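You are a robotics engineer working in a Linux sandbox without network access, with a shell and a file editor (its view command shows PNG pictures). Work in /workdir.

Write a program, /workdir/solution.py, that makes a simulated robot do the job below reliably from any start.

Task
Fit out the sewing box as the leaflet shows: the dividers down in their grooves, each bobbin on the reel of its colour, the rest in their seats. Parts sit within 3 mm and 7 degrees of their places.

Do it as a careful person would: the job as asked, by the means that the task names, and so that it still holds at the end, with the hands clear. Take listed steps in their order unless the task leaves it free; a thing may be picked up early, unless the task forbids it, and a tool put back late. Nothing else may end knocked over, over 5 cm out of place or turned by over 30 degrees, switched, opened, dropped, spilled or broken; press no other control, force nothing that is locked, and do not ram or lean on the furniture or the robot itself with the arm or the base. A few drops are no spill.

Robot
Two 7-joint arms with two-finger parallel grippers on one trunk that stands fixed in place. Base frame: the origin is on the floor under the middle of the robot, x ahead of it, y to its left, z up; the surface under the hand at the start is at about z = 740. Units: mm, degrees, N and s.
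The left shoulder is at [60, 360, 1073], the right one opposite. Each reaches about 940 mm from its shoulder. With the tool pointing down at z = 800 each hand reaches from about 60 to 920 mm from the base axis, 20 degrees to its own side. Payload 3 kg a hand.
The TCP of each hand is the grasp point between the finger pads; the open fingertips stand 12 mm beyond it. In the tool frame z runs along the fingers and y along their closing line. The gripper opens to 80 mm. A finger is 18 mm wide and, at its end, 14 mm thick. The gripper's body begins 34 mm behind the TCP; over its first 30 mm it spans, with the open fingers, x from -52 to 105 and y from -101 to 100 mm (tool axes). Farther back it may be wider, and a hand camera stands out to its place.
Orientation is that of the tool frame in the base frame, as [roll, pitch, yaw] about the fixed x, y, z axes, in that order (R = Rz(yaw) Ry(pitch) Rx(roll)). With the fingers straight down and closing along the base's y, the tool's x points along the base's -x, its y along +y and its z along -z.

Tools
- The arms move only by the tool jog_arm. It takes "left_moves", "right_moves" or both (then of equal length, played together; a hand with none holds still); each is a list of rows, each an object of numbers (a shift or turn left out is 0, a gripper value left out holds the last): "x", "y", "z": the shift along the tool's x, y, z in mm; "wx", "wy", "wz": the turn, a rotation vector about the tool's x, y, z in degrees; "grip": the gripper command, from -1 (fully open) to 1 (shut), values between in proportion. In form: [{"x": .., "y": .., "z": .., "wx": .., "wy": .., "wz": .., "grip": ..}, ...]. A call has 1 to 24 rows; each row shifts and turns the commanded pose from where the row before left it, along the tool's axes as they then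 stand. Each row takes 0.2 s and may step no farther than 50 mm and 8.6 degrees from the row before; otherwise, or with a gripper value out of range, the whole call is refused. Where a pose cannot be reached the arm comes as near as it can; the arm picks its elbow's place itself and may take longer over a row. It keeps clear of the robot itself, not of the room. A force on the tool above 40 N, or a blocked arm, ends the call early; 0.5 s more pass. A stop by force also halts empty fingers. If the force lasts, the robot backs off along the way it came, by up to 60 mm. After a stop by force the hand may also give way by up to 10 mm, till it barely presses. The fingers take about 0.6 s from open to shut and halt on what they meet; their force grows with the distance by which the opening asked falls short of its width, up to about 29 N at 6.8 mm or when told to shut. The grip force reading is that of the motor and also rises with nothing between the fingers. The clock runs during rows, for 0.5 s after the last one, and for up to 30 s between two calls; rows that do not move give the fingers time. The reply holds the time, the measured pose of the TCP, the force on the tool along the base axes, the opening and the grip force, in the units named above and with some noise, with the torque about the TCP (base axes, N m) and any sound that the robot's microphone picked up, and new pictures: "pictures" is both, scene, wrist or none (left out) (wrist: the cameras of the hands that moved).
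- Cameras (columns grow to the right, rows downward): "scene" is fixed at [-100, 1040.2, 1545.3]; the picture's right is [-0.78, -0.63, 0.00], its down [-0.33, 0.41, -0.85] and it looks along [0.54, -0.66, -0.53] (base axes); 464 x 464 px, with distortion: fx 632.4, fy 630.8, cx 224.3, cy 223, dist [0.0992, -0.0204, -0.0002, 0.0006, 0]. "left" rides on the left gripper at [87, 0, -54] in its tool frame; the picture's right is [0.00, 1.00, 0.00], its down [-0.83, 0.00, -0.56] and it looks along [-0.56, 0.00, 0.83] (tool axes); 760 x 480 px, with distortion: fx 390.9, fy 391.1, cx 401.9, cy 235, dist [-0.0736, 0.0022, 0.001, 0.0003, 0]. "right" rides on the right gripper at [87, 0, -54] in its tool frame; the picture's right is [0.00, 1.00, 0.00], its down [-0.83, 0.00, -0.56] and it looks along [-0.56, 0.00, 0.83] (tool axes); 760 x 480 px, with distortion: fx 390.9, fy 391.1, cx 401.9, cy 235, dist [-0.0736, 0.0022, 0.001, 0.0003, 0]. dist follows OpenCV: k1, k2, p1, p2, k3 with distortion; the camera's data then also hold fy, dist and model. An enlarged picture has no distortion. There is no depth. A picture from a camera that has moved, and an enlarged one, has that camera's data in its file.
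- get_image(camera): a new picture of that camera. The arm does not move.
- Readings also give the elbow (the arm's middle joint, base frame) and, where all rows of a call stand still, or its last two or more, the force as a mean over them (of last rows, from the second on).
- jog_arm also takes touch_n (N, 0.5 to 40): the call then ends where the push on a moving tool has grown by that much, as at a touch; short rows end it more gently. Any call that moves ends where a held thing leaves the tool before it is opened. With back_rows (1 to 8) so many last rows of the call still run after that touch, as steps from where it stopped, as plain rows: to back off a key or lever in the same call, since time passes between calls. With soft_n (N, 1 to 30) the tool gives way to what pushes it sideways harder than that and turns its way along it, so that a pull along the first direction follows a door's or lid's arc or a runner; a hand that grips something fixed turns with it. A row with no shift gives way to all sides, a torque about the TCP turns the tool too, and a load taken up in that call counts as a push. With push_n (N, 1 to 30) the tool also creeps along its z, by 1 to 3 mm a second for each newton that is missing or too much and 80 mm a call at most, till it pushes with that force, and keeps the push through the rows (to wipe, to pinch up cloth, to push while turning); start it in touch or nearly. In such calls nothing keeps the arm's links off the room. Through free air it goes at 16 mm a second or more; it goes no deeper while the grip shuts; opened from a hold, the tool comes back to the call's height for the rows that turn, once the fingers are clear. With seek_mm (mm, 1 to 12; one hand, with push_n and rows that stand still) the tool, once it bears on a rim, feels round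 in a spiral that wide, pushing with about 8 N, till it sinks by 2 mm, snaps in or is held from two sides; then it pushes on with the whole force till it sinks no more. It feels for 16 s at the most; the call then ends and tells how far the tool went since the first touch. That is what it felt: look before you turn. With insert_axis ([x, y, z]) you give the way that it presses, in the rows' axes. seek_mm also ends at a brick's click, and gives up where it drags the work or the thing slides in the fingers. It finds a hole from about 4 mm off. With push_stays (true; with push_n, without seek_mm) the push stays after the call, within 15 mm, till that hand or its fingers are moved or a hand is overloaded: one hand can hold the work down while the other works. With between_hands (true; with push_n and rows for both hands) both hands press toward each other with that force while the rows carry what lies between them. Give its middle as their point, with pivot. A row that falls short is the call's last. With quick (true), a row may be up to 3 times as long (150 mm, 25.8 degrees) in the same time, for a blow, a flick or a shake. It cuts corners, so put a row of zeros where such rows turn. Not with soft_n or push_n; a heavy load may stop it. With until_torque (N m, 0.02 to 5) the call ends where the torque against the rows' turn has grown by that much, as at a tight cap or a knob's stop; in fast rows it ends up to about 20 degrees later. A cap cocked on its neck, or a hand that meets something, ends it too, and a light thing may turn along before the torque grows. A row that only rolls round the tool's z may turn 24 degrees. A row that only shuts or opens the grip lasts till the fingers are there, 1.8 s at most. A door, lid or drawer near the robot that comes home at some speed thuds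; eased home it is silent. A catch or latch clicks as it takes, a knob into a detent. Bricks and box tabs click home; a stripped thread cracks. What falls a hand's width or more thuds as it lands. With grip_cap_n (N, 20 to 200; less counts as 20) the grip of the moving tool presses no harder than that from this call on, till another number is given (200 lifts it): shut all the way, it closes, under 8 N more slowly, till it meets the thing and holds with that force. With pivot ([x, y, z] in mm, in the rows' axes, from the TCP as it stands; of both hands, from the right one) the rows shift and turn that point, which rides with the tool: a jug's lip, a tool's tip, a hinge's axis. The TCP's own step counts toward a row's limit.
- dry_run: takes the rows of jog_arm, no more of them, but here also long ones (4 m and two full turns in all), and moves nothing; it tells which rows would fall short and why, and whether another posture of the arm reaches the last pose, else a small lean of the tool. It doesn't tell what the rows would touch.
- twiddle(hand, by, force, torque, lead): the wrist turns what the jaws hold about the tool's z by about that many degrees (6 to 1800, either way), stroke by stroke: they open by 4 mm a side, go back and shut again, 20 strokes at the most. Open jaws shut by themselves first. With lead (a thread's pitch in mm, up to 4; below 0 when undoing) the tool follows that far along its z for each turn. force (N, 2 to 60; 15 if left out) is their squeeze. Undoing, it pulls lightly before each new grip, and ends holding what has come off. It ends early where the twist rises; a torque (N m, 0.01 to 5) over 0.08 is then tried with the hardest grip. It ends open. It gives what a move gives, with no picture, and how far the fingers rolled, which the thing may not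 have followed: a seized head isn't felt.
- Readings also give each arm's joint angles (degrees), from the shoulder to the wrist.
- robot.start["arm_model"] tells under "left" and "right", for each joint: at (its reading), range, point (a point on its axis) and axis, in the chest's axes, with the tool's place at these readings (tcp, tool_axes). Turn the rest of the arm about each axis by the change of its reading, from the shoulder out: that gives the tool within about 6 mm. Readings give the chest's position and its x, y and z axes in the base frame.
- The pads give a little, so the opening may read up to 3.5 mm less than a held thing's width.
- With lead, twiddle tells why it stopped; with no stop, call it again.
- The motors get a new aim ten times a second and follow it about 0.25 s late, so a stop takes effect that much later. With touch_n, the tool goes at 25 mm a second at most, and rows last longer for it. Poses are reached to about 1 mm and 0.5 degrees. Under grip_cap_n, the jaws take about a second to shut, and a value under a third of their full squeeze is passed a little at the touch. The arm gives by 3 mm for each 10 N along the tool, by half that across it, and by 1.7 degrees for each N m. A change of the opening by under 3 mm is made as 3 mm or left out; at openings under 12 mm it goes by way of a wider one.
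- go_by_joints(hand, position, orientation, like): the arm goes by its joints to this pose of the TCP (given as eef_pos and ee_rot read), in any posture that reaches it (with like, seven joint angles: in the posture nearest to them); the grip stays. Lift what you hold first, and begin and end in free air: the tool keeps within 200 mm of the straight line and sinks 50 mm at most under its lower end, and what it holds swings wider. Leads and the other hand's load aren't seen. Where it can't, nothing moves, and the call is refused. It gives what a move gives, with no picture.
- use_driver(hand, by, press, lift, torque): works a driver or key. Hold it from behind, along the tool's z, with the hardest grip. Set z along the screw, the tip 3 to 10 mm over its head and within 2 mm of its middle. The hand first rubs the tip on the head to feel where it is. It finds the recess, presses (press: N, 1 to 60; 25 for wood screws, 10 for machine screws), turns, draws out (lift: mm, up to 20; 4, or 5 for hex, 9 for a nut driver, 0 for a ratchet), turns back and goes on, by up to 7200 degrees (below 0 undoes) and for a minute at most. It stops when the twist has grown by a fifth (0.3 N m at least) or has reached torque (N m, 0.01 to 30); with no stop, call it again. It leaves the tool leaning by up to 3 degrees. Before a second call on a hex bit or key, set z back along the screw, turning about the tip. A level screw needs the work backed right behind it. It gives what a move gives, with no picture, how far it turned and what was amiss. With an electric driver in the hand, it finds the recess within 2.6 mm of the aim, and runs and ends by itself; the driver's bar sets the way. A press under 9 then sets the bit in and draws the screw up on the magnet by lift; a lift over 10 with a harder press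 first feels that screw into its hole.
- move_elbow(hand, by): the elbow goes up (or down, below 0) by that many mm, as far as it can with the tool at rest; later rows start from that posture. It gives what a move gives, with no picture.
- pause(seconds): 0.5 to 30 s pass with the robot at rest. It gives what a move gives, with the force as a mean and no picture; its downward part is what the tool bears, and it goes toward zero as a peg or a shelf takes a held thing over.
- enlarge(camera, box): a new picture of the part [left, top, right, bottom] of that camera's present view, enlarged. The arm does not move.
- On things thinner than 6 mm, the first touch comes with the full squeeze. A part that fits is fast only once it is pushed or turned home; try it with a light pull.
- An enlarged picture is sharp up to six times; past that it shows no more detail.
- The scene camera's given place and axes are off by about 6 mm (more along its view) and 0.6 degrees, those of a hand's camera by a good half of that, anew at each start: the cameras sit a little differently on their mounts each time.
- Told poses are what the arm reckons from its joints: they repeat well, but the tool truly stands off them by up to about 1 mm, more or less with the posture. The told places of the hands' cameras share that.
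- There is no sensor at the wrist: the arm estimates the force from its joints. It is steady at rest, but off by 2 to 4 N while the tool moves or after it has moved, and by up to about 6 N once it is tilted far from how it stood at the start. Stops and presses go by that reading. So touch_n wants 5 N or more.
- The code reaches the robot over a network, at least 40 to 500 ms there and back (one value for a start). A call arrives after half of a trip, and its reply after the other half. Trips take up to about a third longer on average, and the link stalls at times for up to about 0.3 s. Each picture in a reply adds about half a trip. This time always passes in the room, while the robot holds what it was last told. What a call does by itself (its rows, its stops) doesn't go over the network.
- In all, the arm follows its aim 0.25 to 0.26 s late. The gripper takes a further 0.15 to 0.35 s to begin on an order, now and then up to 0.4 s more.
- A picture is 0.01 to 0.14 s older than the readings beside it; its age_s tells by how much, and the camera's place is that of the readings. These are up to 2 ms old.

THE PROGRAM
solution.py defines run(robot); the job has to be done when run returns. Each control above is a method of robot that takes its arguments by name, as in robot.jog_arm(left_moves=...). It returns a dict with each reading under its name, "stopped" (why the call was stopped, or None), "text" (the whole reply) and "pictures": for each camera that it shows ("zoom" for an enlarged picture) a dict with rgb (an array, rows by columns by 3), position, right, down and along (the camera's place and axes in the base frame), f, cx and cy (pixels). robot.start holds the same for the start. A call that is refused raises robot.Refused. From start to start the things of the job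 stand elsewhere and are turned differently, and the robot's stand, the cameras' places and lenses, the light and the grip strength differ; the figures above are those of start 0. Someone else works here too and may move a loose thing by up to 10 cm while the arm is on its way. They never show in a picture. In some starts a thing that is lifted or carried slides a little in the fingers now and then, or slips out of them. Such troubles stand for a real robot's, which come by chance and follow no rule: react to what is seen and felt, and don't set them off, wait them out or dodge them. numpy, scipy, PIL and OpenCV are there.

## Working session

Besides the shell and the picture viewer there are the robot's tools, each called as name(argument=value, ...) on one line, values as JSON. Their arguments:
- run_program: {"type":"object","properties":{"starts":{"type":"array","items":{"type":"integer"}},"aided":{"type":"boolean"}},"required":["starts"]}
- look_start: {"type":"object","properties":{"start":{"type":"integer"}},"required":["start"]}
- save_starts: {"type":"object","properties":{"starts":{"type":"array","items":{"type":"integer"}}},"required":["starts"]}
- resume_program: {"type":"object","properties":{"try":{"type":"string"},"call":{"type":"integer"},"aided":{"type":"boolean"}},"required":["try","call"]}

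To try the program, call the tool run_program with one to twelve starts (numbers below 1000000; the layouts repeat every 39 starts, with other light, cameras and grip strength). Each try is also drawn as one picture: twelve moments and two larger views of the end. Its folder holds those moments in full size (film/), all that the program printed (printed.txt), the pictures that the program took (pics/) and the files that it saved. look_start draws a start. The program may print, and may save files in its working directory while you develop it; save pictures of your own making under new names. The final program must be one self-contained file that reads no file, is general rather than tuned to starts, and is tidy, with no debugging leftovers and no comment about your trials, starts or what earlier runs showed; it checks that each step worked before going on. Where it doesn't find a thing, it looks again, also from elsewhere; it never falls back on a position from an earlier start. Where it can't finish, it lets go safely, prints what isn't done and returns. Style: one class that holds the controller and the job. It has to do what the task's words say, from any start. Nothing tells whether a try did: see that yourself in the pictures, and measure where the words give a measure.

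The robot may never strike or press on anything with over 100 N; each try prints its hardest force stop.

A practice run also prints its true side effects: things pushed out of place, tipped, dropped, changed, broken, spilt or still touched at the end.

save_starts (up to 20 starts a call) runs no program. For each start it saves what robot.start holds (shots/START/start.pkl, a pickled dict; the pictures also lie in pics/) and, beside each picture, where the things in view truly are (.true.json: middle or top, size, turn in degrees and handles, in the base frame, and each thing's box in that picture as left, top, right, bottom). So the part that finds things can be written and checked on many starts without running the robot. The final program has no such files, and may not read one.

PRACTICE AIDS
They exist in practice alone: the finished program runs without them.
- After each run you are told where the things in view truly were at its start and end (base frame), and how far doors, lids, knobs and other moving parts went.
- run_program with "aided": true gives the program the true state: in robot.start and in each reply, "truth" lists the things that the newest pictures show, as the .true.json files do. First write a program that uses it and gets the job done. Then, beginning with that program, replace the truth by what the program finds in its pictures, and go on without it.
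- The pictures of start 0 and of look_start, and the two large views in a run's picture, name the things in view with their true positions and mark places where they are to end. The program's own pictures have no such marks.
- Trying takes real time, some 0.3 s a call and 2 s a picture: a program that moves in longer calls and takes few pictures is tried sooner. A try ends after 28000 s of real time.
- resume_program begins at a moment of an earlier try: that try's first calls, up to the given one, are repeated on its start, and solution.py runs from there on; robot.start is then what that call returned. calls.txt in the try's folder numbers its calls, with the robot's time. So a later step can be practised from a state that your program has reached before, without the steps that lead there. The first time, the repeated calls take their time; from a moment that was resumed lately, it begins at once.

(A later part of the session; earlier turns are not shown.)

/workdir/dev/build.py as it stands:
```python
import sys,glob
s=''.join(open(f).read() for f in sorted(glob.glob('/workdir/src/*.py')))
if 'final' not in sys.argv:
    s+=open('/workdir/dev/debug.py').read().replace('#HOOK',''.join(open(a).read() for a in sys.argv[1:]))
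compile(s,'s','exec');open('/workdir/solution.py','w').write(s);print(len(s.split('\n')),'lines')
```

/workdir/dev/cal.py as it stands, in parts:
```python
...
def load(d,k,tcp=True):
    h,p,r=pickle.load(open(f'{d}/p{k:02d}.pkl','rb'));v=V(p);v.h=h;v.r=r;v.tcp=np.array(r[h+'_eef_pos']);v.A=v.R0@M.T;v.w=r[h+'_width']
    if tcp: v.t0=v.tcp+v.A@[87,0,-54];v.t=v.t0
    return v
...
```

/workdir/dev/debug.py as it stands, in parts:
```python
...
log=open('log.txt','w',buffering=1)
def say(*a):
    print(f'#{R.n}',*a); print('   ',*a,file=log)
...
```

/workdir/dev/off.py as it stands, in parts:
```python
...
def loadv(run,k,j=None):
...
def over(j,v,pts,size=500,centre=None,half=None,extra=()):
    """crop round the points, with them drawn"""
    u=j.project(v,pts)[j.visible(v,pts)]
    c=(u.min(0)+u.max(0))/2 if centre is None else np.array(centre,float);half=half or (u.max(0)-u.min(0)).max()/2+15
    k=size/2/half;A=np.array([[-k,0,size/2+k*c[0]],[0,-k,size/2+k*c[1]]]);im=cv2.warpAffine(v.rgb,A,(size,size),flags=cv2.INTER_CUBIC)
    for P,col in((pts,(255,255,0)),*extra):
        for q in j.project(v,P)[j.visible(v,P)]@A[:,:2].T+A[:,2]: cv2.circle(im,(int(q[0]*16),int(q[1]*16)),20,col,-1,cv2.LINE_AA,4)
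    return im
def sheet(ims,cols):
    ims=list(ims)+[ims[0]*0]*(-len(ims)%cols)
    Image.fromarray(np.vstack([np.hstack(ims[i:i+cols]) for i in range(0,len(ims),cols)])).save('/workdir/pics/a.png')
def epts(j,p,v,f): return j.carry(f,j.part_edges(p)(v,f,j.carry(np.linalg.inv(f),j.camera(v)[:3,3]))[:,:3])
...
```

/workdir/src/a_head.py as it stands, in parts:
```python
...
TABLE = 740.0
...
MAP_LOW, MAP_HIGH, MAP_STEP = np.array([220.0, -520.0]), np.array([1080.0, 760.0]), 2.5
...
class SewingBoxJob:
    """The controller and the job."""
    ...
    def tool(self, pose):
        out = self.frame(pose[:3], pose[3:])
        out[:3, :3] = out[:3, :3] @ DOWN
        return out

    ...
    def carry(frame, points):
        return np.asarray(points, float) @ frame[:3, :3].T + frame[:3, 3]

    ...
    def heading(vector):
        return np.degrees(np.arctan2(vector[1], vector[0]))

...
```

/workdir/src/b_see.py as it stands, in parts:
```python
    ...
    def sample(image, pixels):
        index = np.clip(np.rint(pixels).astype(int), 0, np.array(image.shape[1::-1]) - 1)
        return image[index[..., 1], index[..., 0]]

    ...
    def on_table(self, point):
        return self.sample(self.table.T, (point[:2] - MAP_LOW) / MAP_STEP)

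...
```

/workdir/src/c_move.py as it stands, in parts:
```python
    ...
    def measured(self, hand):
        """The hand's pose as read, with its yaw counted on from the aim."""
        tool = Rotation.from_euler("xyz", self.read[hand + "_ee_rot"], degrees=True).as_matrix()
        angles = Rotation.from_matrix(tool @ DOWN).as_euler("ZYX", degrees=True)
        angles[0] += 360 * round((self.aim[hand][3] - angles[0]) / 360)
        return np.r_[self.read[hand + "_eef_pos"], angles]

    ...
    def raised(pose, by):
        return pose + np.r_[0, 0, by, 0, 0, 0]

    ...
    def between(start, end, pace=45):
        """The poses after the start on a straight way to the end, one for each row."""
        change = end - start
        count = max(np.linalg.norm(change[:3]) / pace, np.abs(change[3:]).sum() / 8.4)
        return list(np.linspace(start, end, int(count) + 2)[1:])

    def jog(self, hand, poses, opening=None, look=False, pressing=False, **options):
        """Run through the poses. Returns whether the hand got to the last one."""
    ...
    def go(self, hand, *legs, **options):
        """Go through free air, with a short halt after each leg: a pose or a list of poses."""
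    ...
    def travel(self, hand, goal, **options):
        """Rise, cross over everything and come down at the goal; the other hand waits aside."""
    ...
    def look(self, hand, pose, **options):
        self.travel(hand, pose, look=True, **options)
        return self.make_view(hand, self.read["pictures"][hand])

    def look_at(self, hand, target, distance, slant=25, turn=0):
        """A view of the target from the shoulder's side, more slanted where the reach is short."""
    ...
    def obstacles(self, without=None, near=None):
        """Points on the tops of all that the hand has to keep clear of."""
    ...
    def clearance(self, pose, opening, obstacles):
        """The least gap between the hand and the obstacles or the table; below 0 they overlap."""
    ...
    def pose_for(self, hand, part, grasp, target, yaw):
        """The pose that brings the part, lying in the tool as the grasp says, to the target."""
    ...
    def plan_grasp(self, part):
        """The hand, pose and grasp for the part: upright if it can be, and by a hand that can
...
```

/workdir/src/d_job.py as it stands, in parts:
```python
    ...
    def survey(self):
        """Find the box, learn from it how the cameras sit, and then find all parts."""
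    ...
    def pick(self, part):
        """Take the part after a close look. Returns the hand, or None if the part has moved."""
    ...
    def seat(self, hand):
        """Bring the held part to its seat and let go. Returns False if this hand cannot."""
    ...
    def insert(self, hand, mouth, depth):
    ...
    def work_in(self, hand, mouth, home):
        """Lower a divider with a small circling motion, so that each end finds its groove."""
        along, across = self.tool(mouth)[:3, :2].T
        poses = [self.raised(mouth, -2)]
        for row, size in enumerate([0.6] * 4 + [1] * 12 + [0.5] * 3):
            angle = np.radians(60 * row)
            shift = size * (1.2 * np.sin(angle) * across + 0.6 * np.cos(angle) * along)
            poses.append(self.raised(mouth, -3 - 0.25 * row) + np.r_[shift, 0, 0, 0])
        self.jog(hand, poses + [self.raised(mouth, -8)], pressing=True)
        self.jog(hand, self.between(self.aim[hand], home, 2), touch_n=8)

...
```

```bash
cd /workdir && python3 - <<'E'
p='src/b_see.py';s=open(p).read()
s=s.replace("        return self.sample(self.table.T, (point[:2] - MAP_LOW) / MAP_STEP)","        return abs(point[1]) < 520 and self.sample(self.table.T, (point[:2] - MAP_LOW) / MAP_STEP)")
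open(p,'w').write(s)
p='src/d_job.py';s=open(p).read()
s=s.replace("self.jog(hand, self.between(self.aim[hand], home, 2), touch_n=8)","self.jog(hand, self.between(self.aim[hand], self.raised(home, -3), 2), touch_n=8)")
open(p,'w').write(s)
E
python3 dev/build.py dev/h_stat.py
```

```text
1064 lines
```

run_program(starts=[7,8,9,10,11,12,13,15,16,17], aided=true)

```text
start 7: the program ran to its end; ended at 181 s after 57 calls; force stops 0; side effects: sew cross is still touched; picture: runs/016_start7/film.png
truly, at the start (base frame, mm): sewing box middle [493.0, 118.0, 774.0], turned 174.0 degrees; long divider middle [563.0, 504.0, 759.0], turned 6.0 degrees; short divider middle [567.0, 468.0, 759.0], turned 6.0 degrees; short divider middle [571.0, 433.0, 759.0], turned 6.0 degrees; red cotton reel middle [774.0, -48.0, 760.0], turned -98.0 degrees; red bobbin middle [477.0, -62.0, 746.0], turned -111.0 degrees; yellow cotton reel middle [590.0, -169.0, 760.0], turned -171.0 degrees; yellow bobbin middle [693.0, 232.0, 746.0], turned 125.0 degrees; green cotton reel middle [504.0, 263.0, 760.0], turned 54.0 degrees; green bobbin middle [654.0, 330.0, 746.0], turned -167.0 degrees; blue cotton reel middle [735.0, -118.0, 760.0], turned -158.0 degrees; blue bobbin middle [730.0, 33.0, 746.0], turned 156.0 degrees; purple cotton reel middle [682.0, 183.0, 760.0], turned -129.0 degrees; purple bobbin middle [525.0, -98.0, 746.0], turned -130.0 degrees; needle tube middle [757.0, 98.0, 772.0], turned -141.0 degrees; round tape measure middle [592.0, -39.0, 750.0], turned 115.0 degrees
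truly, at the end (base frame, mm): sewing box middle [493.0, 118.0, 774.0], turned 174.0 degrees; long divider middle [493.0, 118.0, 765.0], turned -6.0 degrees; short divider middle [567.0, 468.0, 759.0], turned 6.0 degrees; short divider middle [412.0, 520.0, 1032.0], turned 0.0 degrees; red cotton reel middle [774.0, -48.0, 760.0], turned -98.0 degrees; red bobbin middle [477.0, -62.0, 746.0], turned -111.0 degrees; yellow cotton reel middle [590.0, -169.0, 760.0], turned -171.0 degrees; yellow bobbin middle [693.0, 232.0, 746.0], turned 125.0 degrees; green cotton reel middle [504.0, 263.0, 760.0], turned 54.0 degrees; green bobbin middle [654.0, 330.0, 746.0], turned -167.0 degrees; blue cotton reel middle [735.0, -118.0, 760.0], turned -158.0 degrees; blue bobbin middle [730.0, 33.0, 746.0], turned 156.0 degrees; purple cotton reel middle [682.0, 183.0, 760.0], turned -129.0 degrees; purple bobbin middle [525.0, -98.0, 746.0], turned -130.0 degrees; needle tube middle [757.0, 98.0, 772.0], turned -141.0 degrees; round tape measure middle [592.0, -39.0, 750.0], turned 115.0 degrees
#18 survey [492.58 117.93 740.16   0.     0.   174.31] []
#36 SLID first short divider [0.1 0.6 4.6] 5
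#39 insert failed
#40 SLID first short divider [ 1.8 -0.2  0.1] 7
#43 insert failed
#44 SLID first short divider [ 3.4 -0.1  0.2] 9
#51 insert failed
#52 SLID first short divider [ 3.9 -0.1 -0.2] 9
#55 insert failed
#55 first short divider False 59 s
not done: first short divider
#57 end 181.1 cpu 18

start 8: the program ran to its end; ended at 629 s after 226 calls; force stops 0; side effects: none; picture: runs/016_start8/film.png
truly, at the start (base frame, mm): sewing box middle [654.0, 260.0, 774.0], turned 174.0 degrees; long divider middle [705.0, 494.0, 759.0], turned 28.0 degrees; short divider middle [722.0, 462.0, 759.0], turned 28.0 degrees; short divider middle [739.0, 430.0, 759.0], turned 28.0 degrees; red cotton reel middle [474.0, 150.0, 760.0], turned -171.0 degrees; red bobbin middle [672.0, 31.0, 746.0], turned 7.0 degrees; yellow cotton reel middle [914.0, -152.0, 760.0], turned -149.0 degrees; yellow bobbin middle [602.0, 101.0, 746.0], turned -80.0 degrees; green cotton reel middle [617.0, 25.0, 760.0], turned -37.0 degrees; green bobbin middle [629.0, -32.0, 746.0], turned -41.0 degrees; blue cotton reel middle [788.0, -88.0, 760.0], turned -121.0 degrees; blue bobbin middle [475.0, 52.0, 746.0], turned -147.0 degrees; purple cotton reel middle [455.0, -91.0, 760.0], turned 107.0 degrees; purple bobbin middle [567.0, -19.0, 746.0], turned 141.0 degrees; needle tube middle [789.0, -2.0, 772.0], turned 48.0 degrees; round tape measure middle [780.0, 112.0, 750.0], turned 107.0 degrees
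truly, at the end (base frame, mm): sewing box middle [654.0, 260.0, 774.0], turned 174.0 degrees; long divider middle [654.0, 260.0, 765.0], turned -6.0 degrees; short divider middle [699.0, 255.0, 765.0], turned -96.0 degrees; short divider middle [609.0, 265.0, 765.0], turned -96.0 degrees; red cotton reel middle [759.0, 209.0, 772.0], turned -162.0 degrees; red bobbin middle [758.0, 209.0, 798.0], turned 26.0 degrees; yellow cotton reel middle [718.0, 214.0, 772.0], turned -180.0 degrees; yellow bobbin middle [718.0, 213.0, 798.0], turned -61.0 degrees; green cotton reel middle [670.0, 218.0, 772.0], turned -23.0 degrees; green bobbin middle [670.0, 219.0, 798.0], turned -27.0 degrees; blue cotton reel middle [583.0, 226.0, 772.0], turned -132.0 degrees; blue bobbin middle [583.0, 226.0, 798.0], turned -123.0 degrees; purple cotton reel middle [542.0, 231.0, 772.0], turned 141.0 degrees; purple bobbin middle [542.0, 231.0, 798.0], turned 165.0 degrees; needle tube middle [630.0, 222.0, 784.0], turned -127.0 degrees; round tape measure middle [745.0, 289.0, 762.0], turned 2.0 degrees
#19 survey [654.02 260.04 739.79   0.     0.   174.44] []
#47 SLID second short divider [0.7 0.7 4.1] 3
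#69 set_aside
#198 set_aside
#226 end 628.6 cpu 23

start 9: the program ran to its end; ended at 165 s after 55 calls; force stops 0; side effects: sew cross is still touched; picture: runs/016_start9/film.png
truly, at the start (base frame, mm): sewing box middle [674.0, 134.0, 774.0], turned -91.0 degrees; long divider middle [722.0, 437.0, 759.0], turned -30.0 degrees; short divider middle [704.0, 406.0, 759.0], turned -30.0 degrees; short divider middle [686.0, 375.0, 759.0], turned -30.0 degrees; red cotton reel middle [864.0, -223.0, 760.0], turned 93.0 degrees; red bobbin middle [495.0, 120.0, 746.0], turned -142.0 degrees; yellow cotton reel middle [744.0, -114.0, 760.0], turned 111.0 degrees; yellow bobbin middle [448.0, 70.0, 746.0], turned -130.0 degrees; green cotton reel middle [819.0, -94.0, 760.0], turned 13.0 degrees; green bobbin middle [507.0, 22.0, 746.0], turned 93.0 degrees; blue cotton reel middle [585.0, -43.0, 760.0], turned 152.0 degrees; blue bobbin middle [747.0, -341.0, 746.0], turned -169.0 degrees; purple cotton reel middle [831.0, 141.0, 760.0], turned 96.0 degrees; purple bobbin middle [710.0, -238.0, 746.0], turned 101.0 degrees; needle tube middle [770.0, -196.0, 772.0], turned 152.0 degrees; round tape measure middle [678.0, -181.0, 750.0], turned -154.0 degrees
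truly, at the end (base frame, mm): sewing box middle [674.0, 134.0, 774.0], turned -91.0 degrees; long divider middle [674.0, 134.0, 765.0], turned -91.0 degrees; short divider middle [406.0, 520.0, 1036.0], turned 0.0 degrees; short divider middle [686.0, 375.0, 759.0], turned -30.0 degrees; red cotton reel middle [864.0, -223.0, 760.0], turned 93.0 degrees; red bobbin middle [495.0, 120.0, 746.0], turned -142.0 degrees; yellow cotton reel middle [744.0, -114.0, 760.0], turned 111.0 degrees; yellow bobbin middle [448.0, 70.0, 746.0], turned -130.0 degrees; green cotton reel middle [819.0, -94.0, 760.0], turned 13.0 degrees; green bobbin middle [507.0, 22.0, 746.0], turned 93.0 degrees; blue cotton reel middle [585.0, -43.0, 760.0], turned 152.0 degrees; blue bobbin middle [747.0, -341.0, 746.0], turned -169.0 degrees; purple cotton reel middle [831.0, 141.0, 760.0], turned 96.0 degrees; purple bobbin middle [710.0, -238.0, 746.0], turned 101.0 degrees; needle tube middle [770.0, -196.0, 772.0], turned 152.0 degrees; round tape measure middle [678.0, -181.0, 750.0], turned -154.0 degrees
#18 survey [674.33 133.98 739.97  -0.    -0.   -91.35] []
#37 SLID first short divider [5.9 0.2 0.6] 0
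#40 insert failed
#41 SLID first short divider [ 5.4 -0.4 -0.7] 9
#45 insert failed
#46 SLID first short divider [ 5.8 -0.3  0.5] 9
#49 insert failed
#50 SLID first short divider [5.3 0.  0.2] 9
#53 insert failed
#53 first short divider False 51 s
not done: first short divider
#55 end 165.4 cpu 19

start 10: the program ran to its end; ended at 604 s after 228 calls; force stops 0; side effects: none; picture: runs/016_start10/film.png
truly, at the start (base frame, mm): sewing box middle [608.0, 178.0, 774.0], turned -92.0 degrees; long divider middle [619.0, 450.0, 759.0], turned -14.0 degrees; short divider middle [610.0, 415.0, 759.0], turned -14.0 degrees; short divider middle [601.0, 380.0, 759.0], turned -14.0 degrees; red cotton reel middle [564.0, -5.0, 760.0], turned 34.0 degrees; red bobbin middle [715.0, -67.0, 746.0], turned 53.0 degrees; yellow cotton reel middle [671.0, -282.0, 760.0], turned -13.0 degrees; yellow bobbin middle [787.0, 42.0, 746.0], turned 145.0 degrees; green cotton reel middle [583.0, -232.0, 760.0], turned 96.0 degrees; green bobbin middle [734.0, 95.0, 746.0], turned 95.0 degrees; blue cotton reel middle [458.0, 209.0, 760.0], turned 108.0 degrees; blue bobbin middle [776.0, 235.0, 746.0], turned 14.0 degrees; purple cotton reel middle [527.0, -68.0, 760.0], turned 133.0 degrees; purple bobbin middle [796.0, -237.0, 746.0], turned 68.0 degrees; needle tube middle [659.0, -5.0, 772.0], turned 111.0 degrees; round tape measure middle [856.0, -178.0, 750.0], turned 53.0 degrees
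truly, at the end (base frame, mm): sewing box middle [608.0, 178.0, 774.0], turned -92.0 degrees; long divider middle [608.0, 179.0, 765.0], turned -92.0 degrees; short divider middle [610.0, 223.0, 765.0], turned -2.0 degrees; short divider middle [606.0, 133.0, 765.0], turned -2.0 degrees; red cotton reel middle [652.0, 286.0, 772.0], turned -2.0 degrees; yellow cotton reel middle [650.0, 244.0, 772.0], turned -43.0 degrees; green cotton reel middle [648.0, 196.0, 772.0], turned 179.0 degrees; blue cotton reel middle [645.0, 108.0, 772.0], turned 48.0 degrees; purple cotton reel middle [644.0, 68.0, 772.0], turned 101.0 degrees; purple bobbin middle [644.0, 68.0, 798.0], turned 96.0 degrees; needle tube middle [647.0, 156.0, 784.0], turned 99.0 degrees; round tape measure middle [573.0, 268.0, 762.0], turned -109.0 degrees; tomato pincushion middle [568.0, 180.0, 774.0], turned 47.0 degrees; steel thimble middle [565.0, 92.0, 764.0], turned 143.0 degrees; felt carrot middle [463.0, -519.0, 798.0], turned -90.0 degrees; blue picket middle [562.0, -524.0, 791.0], turned -90.0 degrees
#18 survey [607.53 178.54 739.78  -0.    -0.   -92.01] []
#52 find_again
#72 set_aside
#209 set_aside
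#228 end 603.8 cpu 25

start 11: the program ran to its end; ended at 168 s after 48 calls; force stops 0; side effects: sew long is still touched; picture: runs/016_start11/film.png
truly, at the start (base frame, mm): sewing box middle [522.0, 308.0, 774.0], turned -8.0 degrees; long divider middle [575.0, 526.0, 759.0], turned -8.0 degrees; short divider middle [570.0, 490.0, 759.0], turned -8.0 degrees; short divider middle [565.0, 455.0, 759.0], turned -8.0 degrees; red cotton reel middle [699.0, 89.0, 760.0], turned -174.0 degrees; red bobbin middle [535.0, 51.0, 746.0], turned 3.0 degrees; yellow cotton reel middle [765.0, -148.0, 760.0], turned 41.0 degrees; yellow bobbin middle [695.0, -184.0, 746.0], turned -78.0 degrees; green cotton reel middle [538.0, 6.0, 760.0], turned -146.0 degrees; green bobbin middle [684.0, 171.0, 746.0], turned 24.0 degrees; blue cotton reel middle [631.0, -57.0, 760.0], turned 133.0 degrees; blue bobbin middle [527.0, 107.0, 746.0], turned 145.0 degrees; purple cotton reel middle [474.0, -4.0, 760.0], turned 73.0 degrees; purple bobbin middle [753.0, 26.0, 746.0], turned -135.0 degrees; needle tube middle [755.0, 88.0, 772.0], turned 8.0 degrees; round tape measure middle [602.0, 51.0, 750.0], turned -127.0 degrees
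truly, at the end (base frame, mm): sewing box middle [522.0, 308.0, 774.0], turned -8.0 degrees; long divider middle [401.0, 520.0, 1034.0], turned 0.0 degrees; short divider middle [570.0, 490.0, 759.0], turned -8.0 degrees; short divider middle [565.0, 455.0, 759.0], turned -8.0 degrees; red cotton reel middle [699.0, 89.0, 760.0], turned -174.0 degrees; red bobbin middle [535.0, 51.0, 746.0], turned 3.0 degrees; yellow cotton reel middle [765.0, -148.0, 760.0], turned 41.0 degrees; yellow bobbin middle [695.0, -184.0, 746.0], turned -78.0 degrees; green cotton reel middle [538.0, 6.0, 760.0], turned -146.0 degrees; green bobbin middle [684.0, 171.0, 746.0], turned 24.0 degrees; blue cotton reel middle [631.0, -57.0, 760.0], turned 133.0 degrees; blue bobbin middle [527.0, 107.0, 746.0], turned 145.0 degrees; purple cotton reel middle [474.0, -4.0, 760.0], turned 73.0 degrees; purple bobbin middle [753.0, 26.0, 746.0], turned -135.0 degrees; needle tube middle [755.0, 88.0, 772.0], turned 8.0 degrees; round tape measure middle [602.0, 51.0, 750.0], turned -127.0 degrees
#19 survey [521.93 307.21 739.77   0.     0.    -7.85] []
#25 SLID long divider [-0.7  0.4  3.7] 0
#28 insert failed
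#29 SLID long divider [-1.7  0.7 -0.1] 5
#36 insert failed
#37 SLID long divider [-1.3  0.9 -0.1] 5
#42 insert failed
#43 SLID long divider [-2.   0.7 -0.7] 5
#46 insert failed
#46 long divider False 83 s
not done: long divider
#48 end 167.9 cpu 17

start 12: the program ran to its end; ended at 244 s after 57 calls; force stops 0; side effects: none; picture: runs/016_start12/film.png
truly, at the start (base frame, mm): sewing box middle [492.0, 216.0, 774.0], turned 176.0 degrees; long divider middle [564.0, 448.0, 759.0], turned 2.0 degrees; short divider middle [566.0, 412.0, 759.0], turned 2.0 degrees; short divider middle [567.0, 376.0, 759.0], turned 2.0 degrees; red cotton reel middle [819.0, -112.0, 760.0], turned -143.0 degrees; red bobbin middle [608.0, -318.0, 746.0], turned 120.0 degrees; yellow cotton reel middle [527.0, -131.0, 760.0], turned -175.0 degrees; yellow bobbin middle [887.0, -142.0, 746.0], turned 148.0 degrees; green cotton reel middle [600.0, -145.0, 760.0], turned -109.0 degrees; green bobbin middle [709.0, 198.0, 746.0], turned -100.0 degrees; blue cotton reel middle [660.0, -165.0, 760.0], turned -143.0 degrees; blue bobbin middle [718.0, -21.0, 746.0], turned 109.0 degrees; purple cotton reel middle [470.0, -36.0, 760.0], turned 115.0 degrees; purple bobbin middle [654.0, -226.0, 746.0], turned -159.0 degrees; needle tube middle [613.0, 66.0, 772.0], turned 149.0 degrees; round tape measure middle [411.0, -193.0, 750.0], turned -80.0 degrees
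truly, at the end (base frame, mm): sewing box middle [492.0, 216.0, 774.0], turned 176.0 degrees; long divider middle [564.0, 448.0, 759.0], turned 2.0 degrees; short divider middle [566.0, 412.0, 759.0], turned 2.0 degrees; short divider middle [567.0, 376.0, 759.0], turned 2.0 degrees; red cotton reel middle [819.0, -112.0, 760.0], turned -143.0 degrees; red bobbin middle [608.0, -318.0, 746.0], turned 120.0 degrees; yellow cotton reel middle [527.0, -131.0, 760.0], turned -175.0 degrees; yellow bobbin middle [887.0, -142.0, 746.0], turned 148.0 degrees; green cotton reel middle [600.0, -145.0, 760.0], turned -109.0 degrees; green bobbin middle [709.0, 198.0, 746.0], turned -100.0 degrees; blue cotton reel middle [660.0, -165.0, 760.0], turned -143.0 degrees; blue bobbin middle [718.0, -21.0, 746.0], turned 109.0 degrees; purple cotton reel middle [470.0, -36.0, 760.0], turned 115.0 degrees; purple bobbin middle [654.0, -226.0, 746.0], turned -159.0 degrees; needle tube middle [613.0, 66.0, 772.0], turned 149.0 degrees; round tape measure middle [411.0, -193.0, 750.0], turned -80.0 degrees
#18 survey [491.87 215.54 739.95   0.     0.   176.13] []
#18 long divider no hand can get at it
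#18 find_again
#31 long divider no hand can get at it
#31 find_again
#43 long divider no hand can get at it
#43 find_again
#55 long divider no hand can get at it
#55 long divider False 164 s
not done: long divider
#57 end 244.3 cpu 54

start 13: the program ran to its end; ended at 598 s after 245 calls; force stops 0; side effects: none; picture: runs/016_start13/film.png
truly, at the start (base frame, mm): sewing box middle [598.0, 205.0, 774.0], turned -170.0 degrees; long divider middle [652.0, 492.0, 759.0], turned 5.0 degrees; short divider middle [655.0, 456.0, 759.0], turned 5.0 degrees; short divider middle [658.0, 420.0, 759.0], turned 5.0 degrees; red cotton reel middle [745.0, -107.0, 760.0], turned -108.0 degrees; red bobbin middle [578.0, 32.0, 746.0], turned -29.0 degrees; yellow cotton reel middle [357.0, -129.0, 760.0], turned -104.0 degrees; yellow bobbin middle [609.0, -15.0, 746.0], turned 69.0 degrees; green cotton reel middle [704.0, 45.0, 760.0], turned -53.0 degrees; green bobbin middle [347.0, -57.0, 746.0], turned 167.0 degrees; blue cotton reel middle [628.0, 38.0, 760.0], turned 146.0 degrees; blue bobbin middle [359.0, 98.0, 746.0], turned -54.0 degrees; purple cotton reel middle [735.0, -255.0, 760.0], turned -1.0 degrees; purple bobbin middle [647.0, -124.0, 746.0], turned -158.0 degrees; needle tube middle [833.0, -248.0, 772.0], turned 128.0 degrees; round tape measure middle [560.0, -74.0, 750.0], turned 99.0 degrees
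truly, at the end (base frame, mm): sewing box middle [598.0, 204.0, 774.0], turned -170.0 degrees; long divider middle [598.0, 204.0, 765.0], turned 10.0 degrees; short divider middle [553.0, 196.0, 765.0], turned -80.0 degrees; short divider middle [642.0, 212.0, 765.0], turned -80.0 degrees; red cotton reel middle [712.0, 184.0, 772.0], turned -72.0 degrees; yellow cotton reel middle [672.0, 177.0, 772.0], turned -43.0 degrees; green cotton reel middle [625.0, 168.0, 772.0], turned -33.0 degrees; blue cotton reel middle [538.0, 152.0, 772.0], turned 172.0 degrees; blue bobbin middle [539.0, 153.0, 798.0], turned 57.0 degrees; purple cotton reel middle [498.0, 144.0, 772.0], turned -7.0 degrees; purple bobbin middle [498.0, 145.0, 798.0], turned -143.0 degrees; needle tube middle [584.0, 161.0, 784.0], turned 163.0 degrees; round tape measure middle [521.0, 40.0, 750.0], turned 89.0 degrees; tomato pincushion middle [590.0, 242.0, 774.0], turned 115.0 degrees; steel thimble middle [503.0, 227.0, 764.0], turned -159.0 degrees; felt carrot middle [413.0, -519.0, 798.0], turned -90.0 degrees
#18 survey [ 597.95  204.34  740.08   -0.     -0.   -169.7 ] []
#37 SLID first short divider [-0.7 -0.3  2.3] 2
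#60 set_aside
#115 insert failed
#212 set_aside
#221 set_aside
#230 set_aside
#239 set_aside
#243 tape measure False 69 s
not done: tape measure
#245 end 597.6 cpu 24

start 15: the program ran to its end; ended at 499 s after 203 calls; force stops 0; side effects: none; picture: runs/016_start15/film.png
truly, at the start (base frame, mm): sewing box middle [507.0, 246.0, 774.0], turned -111.0 degrees; long divider middle [705.0, 493.0, 759.0], turned 23.0 degrees; short divider middle [720.0, 460.0, 759.0], turned 23.0 degrees; short divider middle [734.0, 427.0, 759.0], turned 23.0 degrees; red cotton reel middle [558.0, -81.0, 760.0], turned -173.0 degrees; red bobbin middle [721.0, 315.0, 746.0], turned -12.0 degrees; yellow cotton reel middle [713.0, -30.0, 760.0], turned -110.0 degrees; yellow bobbin middle [659.0, -148.0, 746.0], turned 99.0 degrees; green cotton reel middle [552.0, -222.0, 760.0], turned -111.0 degrees; green bobbin middle [522.0, -19.0, 746.0], turned 121.0 degrees; blue cotton reel middle [500.0, 45.0, 760.0], turned 61.0 degrees; blue bobbin middle [764.0, 250.0, 746.0], turned -97.0 degrees; purple cotton reel middle [732.0, -221.0, 760.0], turned -56.0 degrees; purple bobbin middle [688.0, 109.0, 746.0], turned 97.0 degrees; needle tube middle [743.0, 38.0, 772.0], turned 143.0 degrees; round tape measure middle [652.0, 7.0, 750.0], turned -81.0 degrees
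truly, at the end (base frame, mm): sewing box middle [507.0, 246.0, 774.0], turned -111.0 degrees; long divider middle [507.0, 246.0, 765.0], turned 69.0 degrees; short divider middle [523.0, 289.0, 765.0], turned -21.0 degrees; short divider middle [491.0, 205.0, 765.0], turned -21.0 degrees; red cotton reel middle [583.0, 334.0, 772.0], turned -83.0 degrees; yellow cotton reel middle [569.0, 296.0, 772.0], turned -25.0 degrees; yellow bobbin middle [568.0, 296.0, 798.0], turned -72.0 degrees; green cotton reel middle [552.0, 251.0, 772.0], turned -12.0 degrees; green bobbin middle [552.0, 252.0, 798.0], turned 145.0 degrees; blue cotton reel middle [521.0, 169.0, 772.0], turned 6.0 degrees; blue bobbin middle [520.0, 169.0, 798.0], turned -108.0 degrees; purple cotton reel middle [506.0, 130.0, 772.0], turned -11.0 degrees; purple bobbin middle [506.0, 130.0, 798.0], turned 91.0 degrees; needle tube middle [537.0, 213.0, 784.0], turned -168.0 degrees; round tape measure middle [502.0, 342.0, 762.0], turned -111.0 degrees; tomato pincushion middle [470.0, 260.0, 774.0], turned 100.0 degrees
#18 survey [ 506.77  246.41  739.77   -0.     -0.   -110.41] []
#203 end 498.8 cpu 20

start 16: the program ran to its end; ended at 559 s after 235 calls; force stops 0; side effects: none; picture: runs/016_start16/film.png
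truly, at the start (base frame, mm): sewing box middle [571.0, 199.0, 774.0], turned -87.0 degrees; long divider middle [463.0, 495.0, 759.0], turned 31.0 degrees; short divider middle [481.0, 464.0, 759.0], turned 31.0 degrees; short divider middle [500.0, 433.0, 759.0], turned 31.0 degrees; red cotton reel middle [510.0, -36.0, 760.0], turned -71.0 degrees; red bobbin middle [405.0, 215.0, 746.0], turned 151.0 degrees; yellow cotton reel middle [452.0, -1.0, 760.0], turned -51.0 degrees; yellow bobbin middle [805.0, -230.0, 746.0], turned 150.0 degrees; green cotton reel middle [674.0, -32.0, 760.0], turned -14.0 degrees; green bobbin middle [860.0, -97.0, 746.0], turned 100.0 degrees; blue cotton reel middle [557.0, -103.0, 760.0], turned 38.0 degrees; blue bobbin middle [546.0, -151.0, 746.0], turned -96.0 degrees; purple cotton reel middle [612.0, -38.0, 760.0], turned 140.0 degrees; purple bobbin middle [726.0, 120.0, 746.0], turned -116.0 degrees; needle tube middle [671.0, -194.0, 772.0], turned 153.0 degrees; round tape measure middle [728.0, 174.0, 750.0], turned 84.0 degrees
truly, at the end (base frame, mm): sewing box middle [571.0, 199.0, 774.0], turned -87.0 degrees; long divider middle [571.0, 199.0, 765.0], turned -88.0 degrees; short divider middle [573.0, 154.0, 765.0], turned 3.0 degrees; short divider middle [569.0, 244.0, 765.0], turned 3.0 degrees; red cotton reel middle [607.0, 309.0, 772.0], turned -104.0 degrees; yellow cotton reel middle [608.0, 268.0, 772.0], turned -88.0 degrees; green cotton reel middle [611.0, 221.0, 772.0], turned -52.0 degrees; blue cotton reel middle [615.0, 133.0, 772.0], turned 6.0 degrees; purple cotton reel middle [615.0, 92.0, 772.0], turned 108.0 degrees; purple bobbin middle [616.0, 92.0, 798.0], turned 177.0 degrees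; needle tube middle [612.0, 179.0, 784.0], turned 175.0 degrees; round tape measure middle [529.0, 285.0, 762.0], turned 66.0 degrees; tomato pincushion middle [532.0, 198.0, 774.0], turned 177.0 degrees; steel thimble middle [536.0, 109.0, 764.0], turned -82.0 degrees; felt carrot middle [413.0, -519.0, 798.0], turned -90.0 degrees; blue picket middle [512.0, -524.0, 791.0], turned -90.0 degrees
#18 survey [571.19 199.03 739.79   0.     0.   -87.43] []
#119 set_aside
#210 set_aside
#219 set_aside
#235 end 558.8 cpu 22

start 17: the program ran to its end; ended at 580 s after 230 calls; force stops 0; side effects: none; picture: runs/016_start17/film.png
truly, at the start (base frame, mm): sewing box middle [619.0, 121.0, 774.0], turned 176.0 degrees; long divider middle [635.0, 378.0, 759.0], turned -28.0 degrees; short divider middle [618.0, 346.0, 759.0], turned -28.0 degrees; short divider middle [602.0, 314.0, 759.0], turned -28.0 degrees; red cotton reel middle [734.0, -396.0, 760.0], turned -171.0 degrees; red bobbin middle [722.0, -110.0, 746.0], turned -20.0 degrees; yellow cotton reel middle [524.0, -325.0, 760.0], turned 177.0 degrees; yellow bobbin middle [491.0, -161.0, 746.0], turned -100.0 degrees; green cotton reel middle [365.0, -153.0, 760.0], turned -34.0 degrees; green bobbin middle [434.0, -23.0, 746.0], turned 82.0 degrees; blue cotton reel middle [584.0, -8.0, 760.0], turned -177.0 degrees; blue bobbin middle [776.0, -5.0, 746.0], turned 47.0 degrees; purple cotton reel middle [653.0, -153.0, 760.0], turned -21.0 degrees; purple bobbin middle [798.0, -117.0, 746.0], turned -95.0 degrees; needle tube middle [562.0, -167.0, 772.0], turned -107.0 degrees; round tape measure middle [928.0, -189.0, 750.0], turned 2.0 degrees
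truly, at the end (base frame, mm): sewing box middle [619.0, 121.0, 774.0], turned 176.0 degrees; long divider middle [619.0, 121.0, 765.0], turned -4.0 degrees; short divider middle [575.0, 124.0, 765.0], turned -94.0 degrees; short divider middle [665.0, 117.0, 765.0], turned -94.0 degrees; red cotton reel middle [726.0, 74.0, 772.0], turned -155.0 degrees; red bobbin middle [726.0, 73.0, 798.0], turned -9.0 degrees; yellow cotton reel middle [685.0, 76.0, 772.0], turned -172.0 degrees; yellow bobbin middle [685.0, 76.0, 798.0], turned -114.0 degrees; green cotton reel middle [637.0, 80.0, 772.0], turned 2.0 degrees; green bobbin middle [637.0, 79.0, 798.0], turned 108.0 degrees; blue cotton reel middle [549.0, 86.0, 772.0], turned -146.0 degrees; blue bobbin middle [549.0, 85.0, 798.0], turned -157.0 degrees; purple cotton reel middle [508.0, 88.0, 772.0], turned 0.0 degrees; purple bobbin middle [508.0, 89.0, 798.0], turned -69.0 degrees; needle tube middle [596.0, 83.0, 784.0], turned -86.0 degrees; round tape measure middle [928.0, -189.0, 750.0], turned 2.0 degrees
#18 survey [619.78 121.61 739.6    0.     0.   176.16] []
#198 tape measure the fingers met something on the way down
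#200 find_again
#207 tape measure the fingers met something on the way down
#209 find_again
#216 tape measure the fingers met something on the way down
#218 find_again
#225 tape measure the fingers met something on the way down
#227 tape measure False 95 s
not done: tape measure
#230 end 579.8 cpu 23
```

```bash
cd /workdir
sed -n '/===== tape/,$p' runs/016_start17/log.txt | cut -c1-170 | head -12;  sed -n '/===== tape/,$p' runs/016_start13/log.txt | grep -E "plan|set_aside"; python3 - <<'E'
import sys;sys.path.insert(0,'/workdir/dev')
from off import *
import os
ks=sorted(int(f[1:4]) for f in os.listdir('runs/016_start12') if f[0]=='v')
j,v=loadv('016_start12',ks[14])
st=pickle.load(open('runs/016_start12/s018.pkl','rb'))[0]
for n,(f,d) in list(st['parts'].items())[:3]: print(n,f[:3,3],j.heading(f[:,0]))
t=(j.table*120+(j.room>0)*100).astype(np.uint8)[::-1,::-1];t=cv2.resize(t,(760,480),interpolation=0)
ims=[np.ascontiguousarray(loadv('016_start12',3)[1].rgb[::-1,::-1]),np.dstack([t]*3)]
sheet(ims,2)
ks=sorted(int(f[1:4]) for f in os.listdir('runs/016_start13') if f[0]=='v')
j,v=loadv('016_start13',ks[-1]);p=j.P['tape measure'];seat=j.box@p.seat;obs=j.obstacles(p,seat[:3,3])
for hold in(19,20,21,23):
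    g=np.linalg.inv(j.tool(np.array([0,0,hold,0,0,0])))
    print(hold,[(y,round(float(j.clearance(j.pose_for('left',p,g,seat,j.heading(seat[:,0])+y),49,obs)),1)) for y in range(0,360,20)])
E
```

```text
===== tape measure 193
      plan tape measure right [ 923.39 -188.44  760.    190.     46.      0.  ]
#194 t480.9 l n20  p[400.6, 520.1, 1051.4] r[179.7, -0.1, 180.0] F[-0.3, -0.5, -1.5] T[-0.08, -0.06, -0.03] w59.2  
#195 t486.6 r n24  p[796.1, -242.2, 884.9] r[179.9, -34.5, -35.8] F[-0.6, -0.6, -1.2] T[0.15, -0.18, 0.32] w58.2  
#196 t489.4 r n11  p[922.3, -187.2, 819.2] r[-179.9, -45.9, 9.9] F[0.1, -2.2, -1.3] T[0.15, -0.26, 0.36] w58.2  
      align pinpoint [0.29 0.24 0.   0.   0.   0.  ] 0.75
#197 t490.4 r n2  p[922.5, -188.9, 804.3] r[-179.9, -45.9, 9.9] F[1.1, -1.1, 0.4] T[-0.01, -0.03, 0.18] w58.2  
#198 t492.0 r n10 {'touch_n': 8} p[922.8, -188.8, 788.7] r[-179.8, -45.8, 9.9] F[0.6, -1.6, -2.4] T[0.23, -0.02, 0.27] w58.2 row 5 (right hand): touch 
    tape measure the fingers met something on the way down
#199 t493.0 r n1  p[922.6, -188.8, 789.8] r[-179.8, -45.8, 9.9] F[0.2, -0.5, -2.1] T[0.07, -0.16, 0.07] w66.2  
#200 t494.4 r n4  p[922.0, -188.6, 858.8] r[-179.8, -45.8, 9.9] F[0.2, -2.9, -2.5] T[0.18, -0.24, 0.34] w66.2  
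    find_again
      plan tape measure left [559.99 -74.43 760.   -40.    -0.     0.  ]
    set_aside
      plan tape measure left [520. -20. 760. -40.  -0.   0.]
    set_aside
      plan tape measure left [520.  20. 760. -40.  -0.   0.]
    set_aside
      plan tape measure left [520.  40. 760. -30.  -0.   0.]
    set_aside
long divider [ 457.5 -475.   746. ] 1.5000000000000002
first short divider [565.  412.5 746. ] 1.5000000000000002
second short divider [567.5 377.5 746. ] 3.0000000000000004
19 [(0, -3.0), (20, -3.0), (40, -2.3), (60, -2.2), (80, -3.0), (100, -3.0), (120, -1.8), (140, -2.2), (160, -3.0), (180, -3.0), (200, -3.0), (220, -2.3), (240, -2.2), (260, -3.0), (280, -3.0), (300, -1.8), (320, -2.2), (340, -3.0)]
20 [(0, -2.0), (20, -2.0), (40, -1.8), (60, -2.0), (80, -2.0), (100, -2.0), (120, -1.8), (140, -2.0), (160, -2.0), (180, -2.0), (200, -2.0), (220, -1.8), (240, -2.0), (260, -2.0), (280, -2.0), (300, -1.8), (320, -2.0), (340, -2.0)]
21 [(0, -1.8), (20, -1.7), (40, -1.0), (60, -1.0), (80, -1.0), (100, -1.0), (120, -1.0), (140, -1.0), (160, -1.9), (180, -1.8), (200, -1.7), (220, -1.0), (240, -1.0), (260, -1.0), (280, -1.0), (300, -1.0), (320, -1.0), (340, -1.9)]
23 [(0, -1.8), (20, -1.7), (40, 1.0), (60, 1.0), (80, 0.5), (100, 0.9), (120, 1.0), (140, 1.0), (160, -1.9), (180, -1.8), (200, -1.7), (220, 1.0), (240, 1.0), (260, 0.5), (280, 0.9), (300, 1.0), (320, 1.0), (340, -1.9)]
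```

View /workdir/pics/a.png

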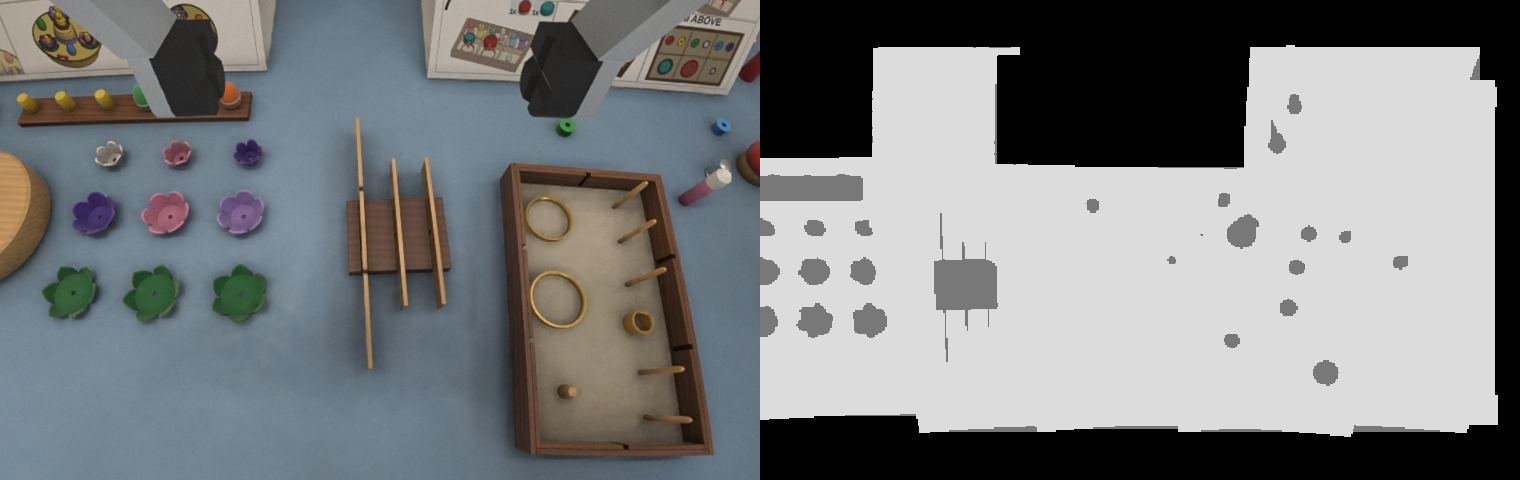

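```bash
cd /workdir
python3 - <<'E'
import glob,re,numpy as np
for f in sorted(glob.glob('/workdir/runs/01[56]_*/log.txt')):
    part=None;out=[]
    for l in open(f):
        if l.startswith('====='): part=' '.join(l.split()[1:-1])
        m=re.match(r'\s+true \[(.*)\] (\d+)',l)
        if m and 'divider' not in part: out.append((round(float(np.linalg.norm(np.array(m[1].split(),float))),1),int(m[2]),part))
    if out: print(f.split('/')[3],len(out),sorted(out)[-2:],max(o[1] for o in out))
E
grep -B12 -A8 "insert False" runs/016_start13/log.txt | grep -vE "^#" | cut -c1-150; python3 - <<'E'
import sys;sys.path.insert(0,'/workdir/dev')
from off import *
o=[]
for run,k in(('016_start7',36),('016_start7',44),('016_start9',37),('016_start9',41),('016_start11',25),('016_start11',29)):
    j,v=loadv(run,k);p=j.held.part;f=v.tool@j.held.grasp
    o.append(over(j,v,epts(j,p,v,f)[:1],500,(400,240),240)[:,125:375])
sheet(o,6)
E
```

```text
015_start14 8 [(0.8, 0, 'yellow bobbin'), (1.4, 0, 'blue reel')] 0
016_start10 14 [(1.7, 0, 'blue bobbin'), (1.7, 0, 'yellow reel')] 1
016_start13 17 [(1.0, 0, 'purple reel'), (1.0, 0, 'red bobbin')] 0
016_start15 12 [(1.1, 1, 'needle tube'), (1.9, 0, 'purple reel')] 1
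016_start16 15 [(1.0, 0, 'green bobbin'), (1.1, 0, 'purple reel')] 0
016_start17 11 [(1.9, 0, 'green bobbin'), (2.0, 0, 'needle tube')] 1
016_start8 13 [(1.6, 0, 'green reel'), (1.6, 0, 'needle tube')] 0
      align pinpoint [-0.04 -0.12  0.    0.    0.    0.  ] 0.98
      true [-0.51 -0.25 -0.3 ] 0
      align check_held [ 0.17 -0.    0.34 -0.01 -0.16  0.  ] 0.89
      align check_box [-1.11  0.29  0.    0.    0.    0.05] 0.76
      insert False from [  0.45   0.45  60.28   0.16   0.23 165.01] to [  0.01   0.84   1.58   0.16   0.23 165.01]
    insert failed
      true [-0.72 -0.64 -0.34] 0
      align check_held [-0.13 -0.01  0.05 -0.01 -0.13 -0.  ] 0.89
      align check_box [-0.06 -0.37  0.    0.    0.    0.11] 0.77
      insert True from [  0.04   0.61  59.03   0.25   0.13 164.9 ] to [ -0.24   0.6    0.53   0.19   0.26 164.9 ]
```

View /workdir/pics/a.png

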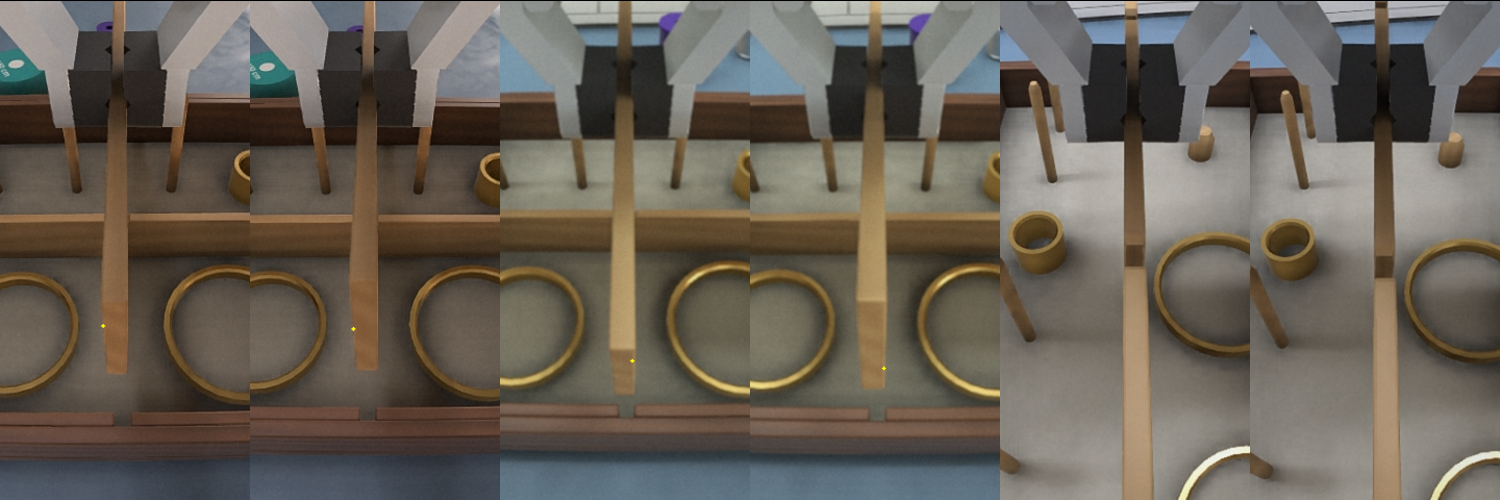

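```bash
cd /workdir
cat > dev/h_deep.py <<'E'
def run2(j):
    j.survey();p=j.parts[0];p.hold=20
    hand,pose,grasp=j.plan_grasp(p)
    q=np.r_[j.carry(j.tool(pose),(0,18,0)),pose[3:]]
    j.travel(hand,j.raised(q,50),opening=0);j.jog(hand,j.between(j.aim[hand],j.raised(q,-20),2),touch_n=6);say('rack top',j.measured(hand)[2]-12-TABLE)
    j.go(hand,j.raised(q,50))
    try:
        hand=j.pick(p);say('picked',j.held.grasp[:3,3])
        j.look(hand,j.raised(j.pose_for(hand,p,j.held.grasp,j.box@p.seat,-90),71));say(j.read['truth'])
    except RuntimeError as e: say(e)
    for turn in(-40,40): j.look_at('left',j.box[:3,3]+[0,60,0],330,20,turn)
    say([t for t in j.read['truth'] if 'long' in t['name']])
SewingBoxJob.run=run2
E
python3 dev/build.py dev/h_deep.py
```

```text
1042 lines
```

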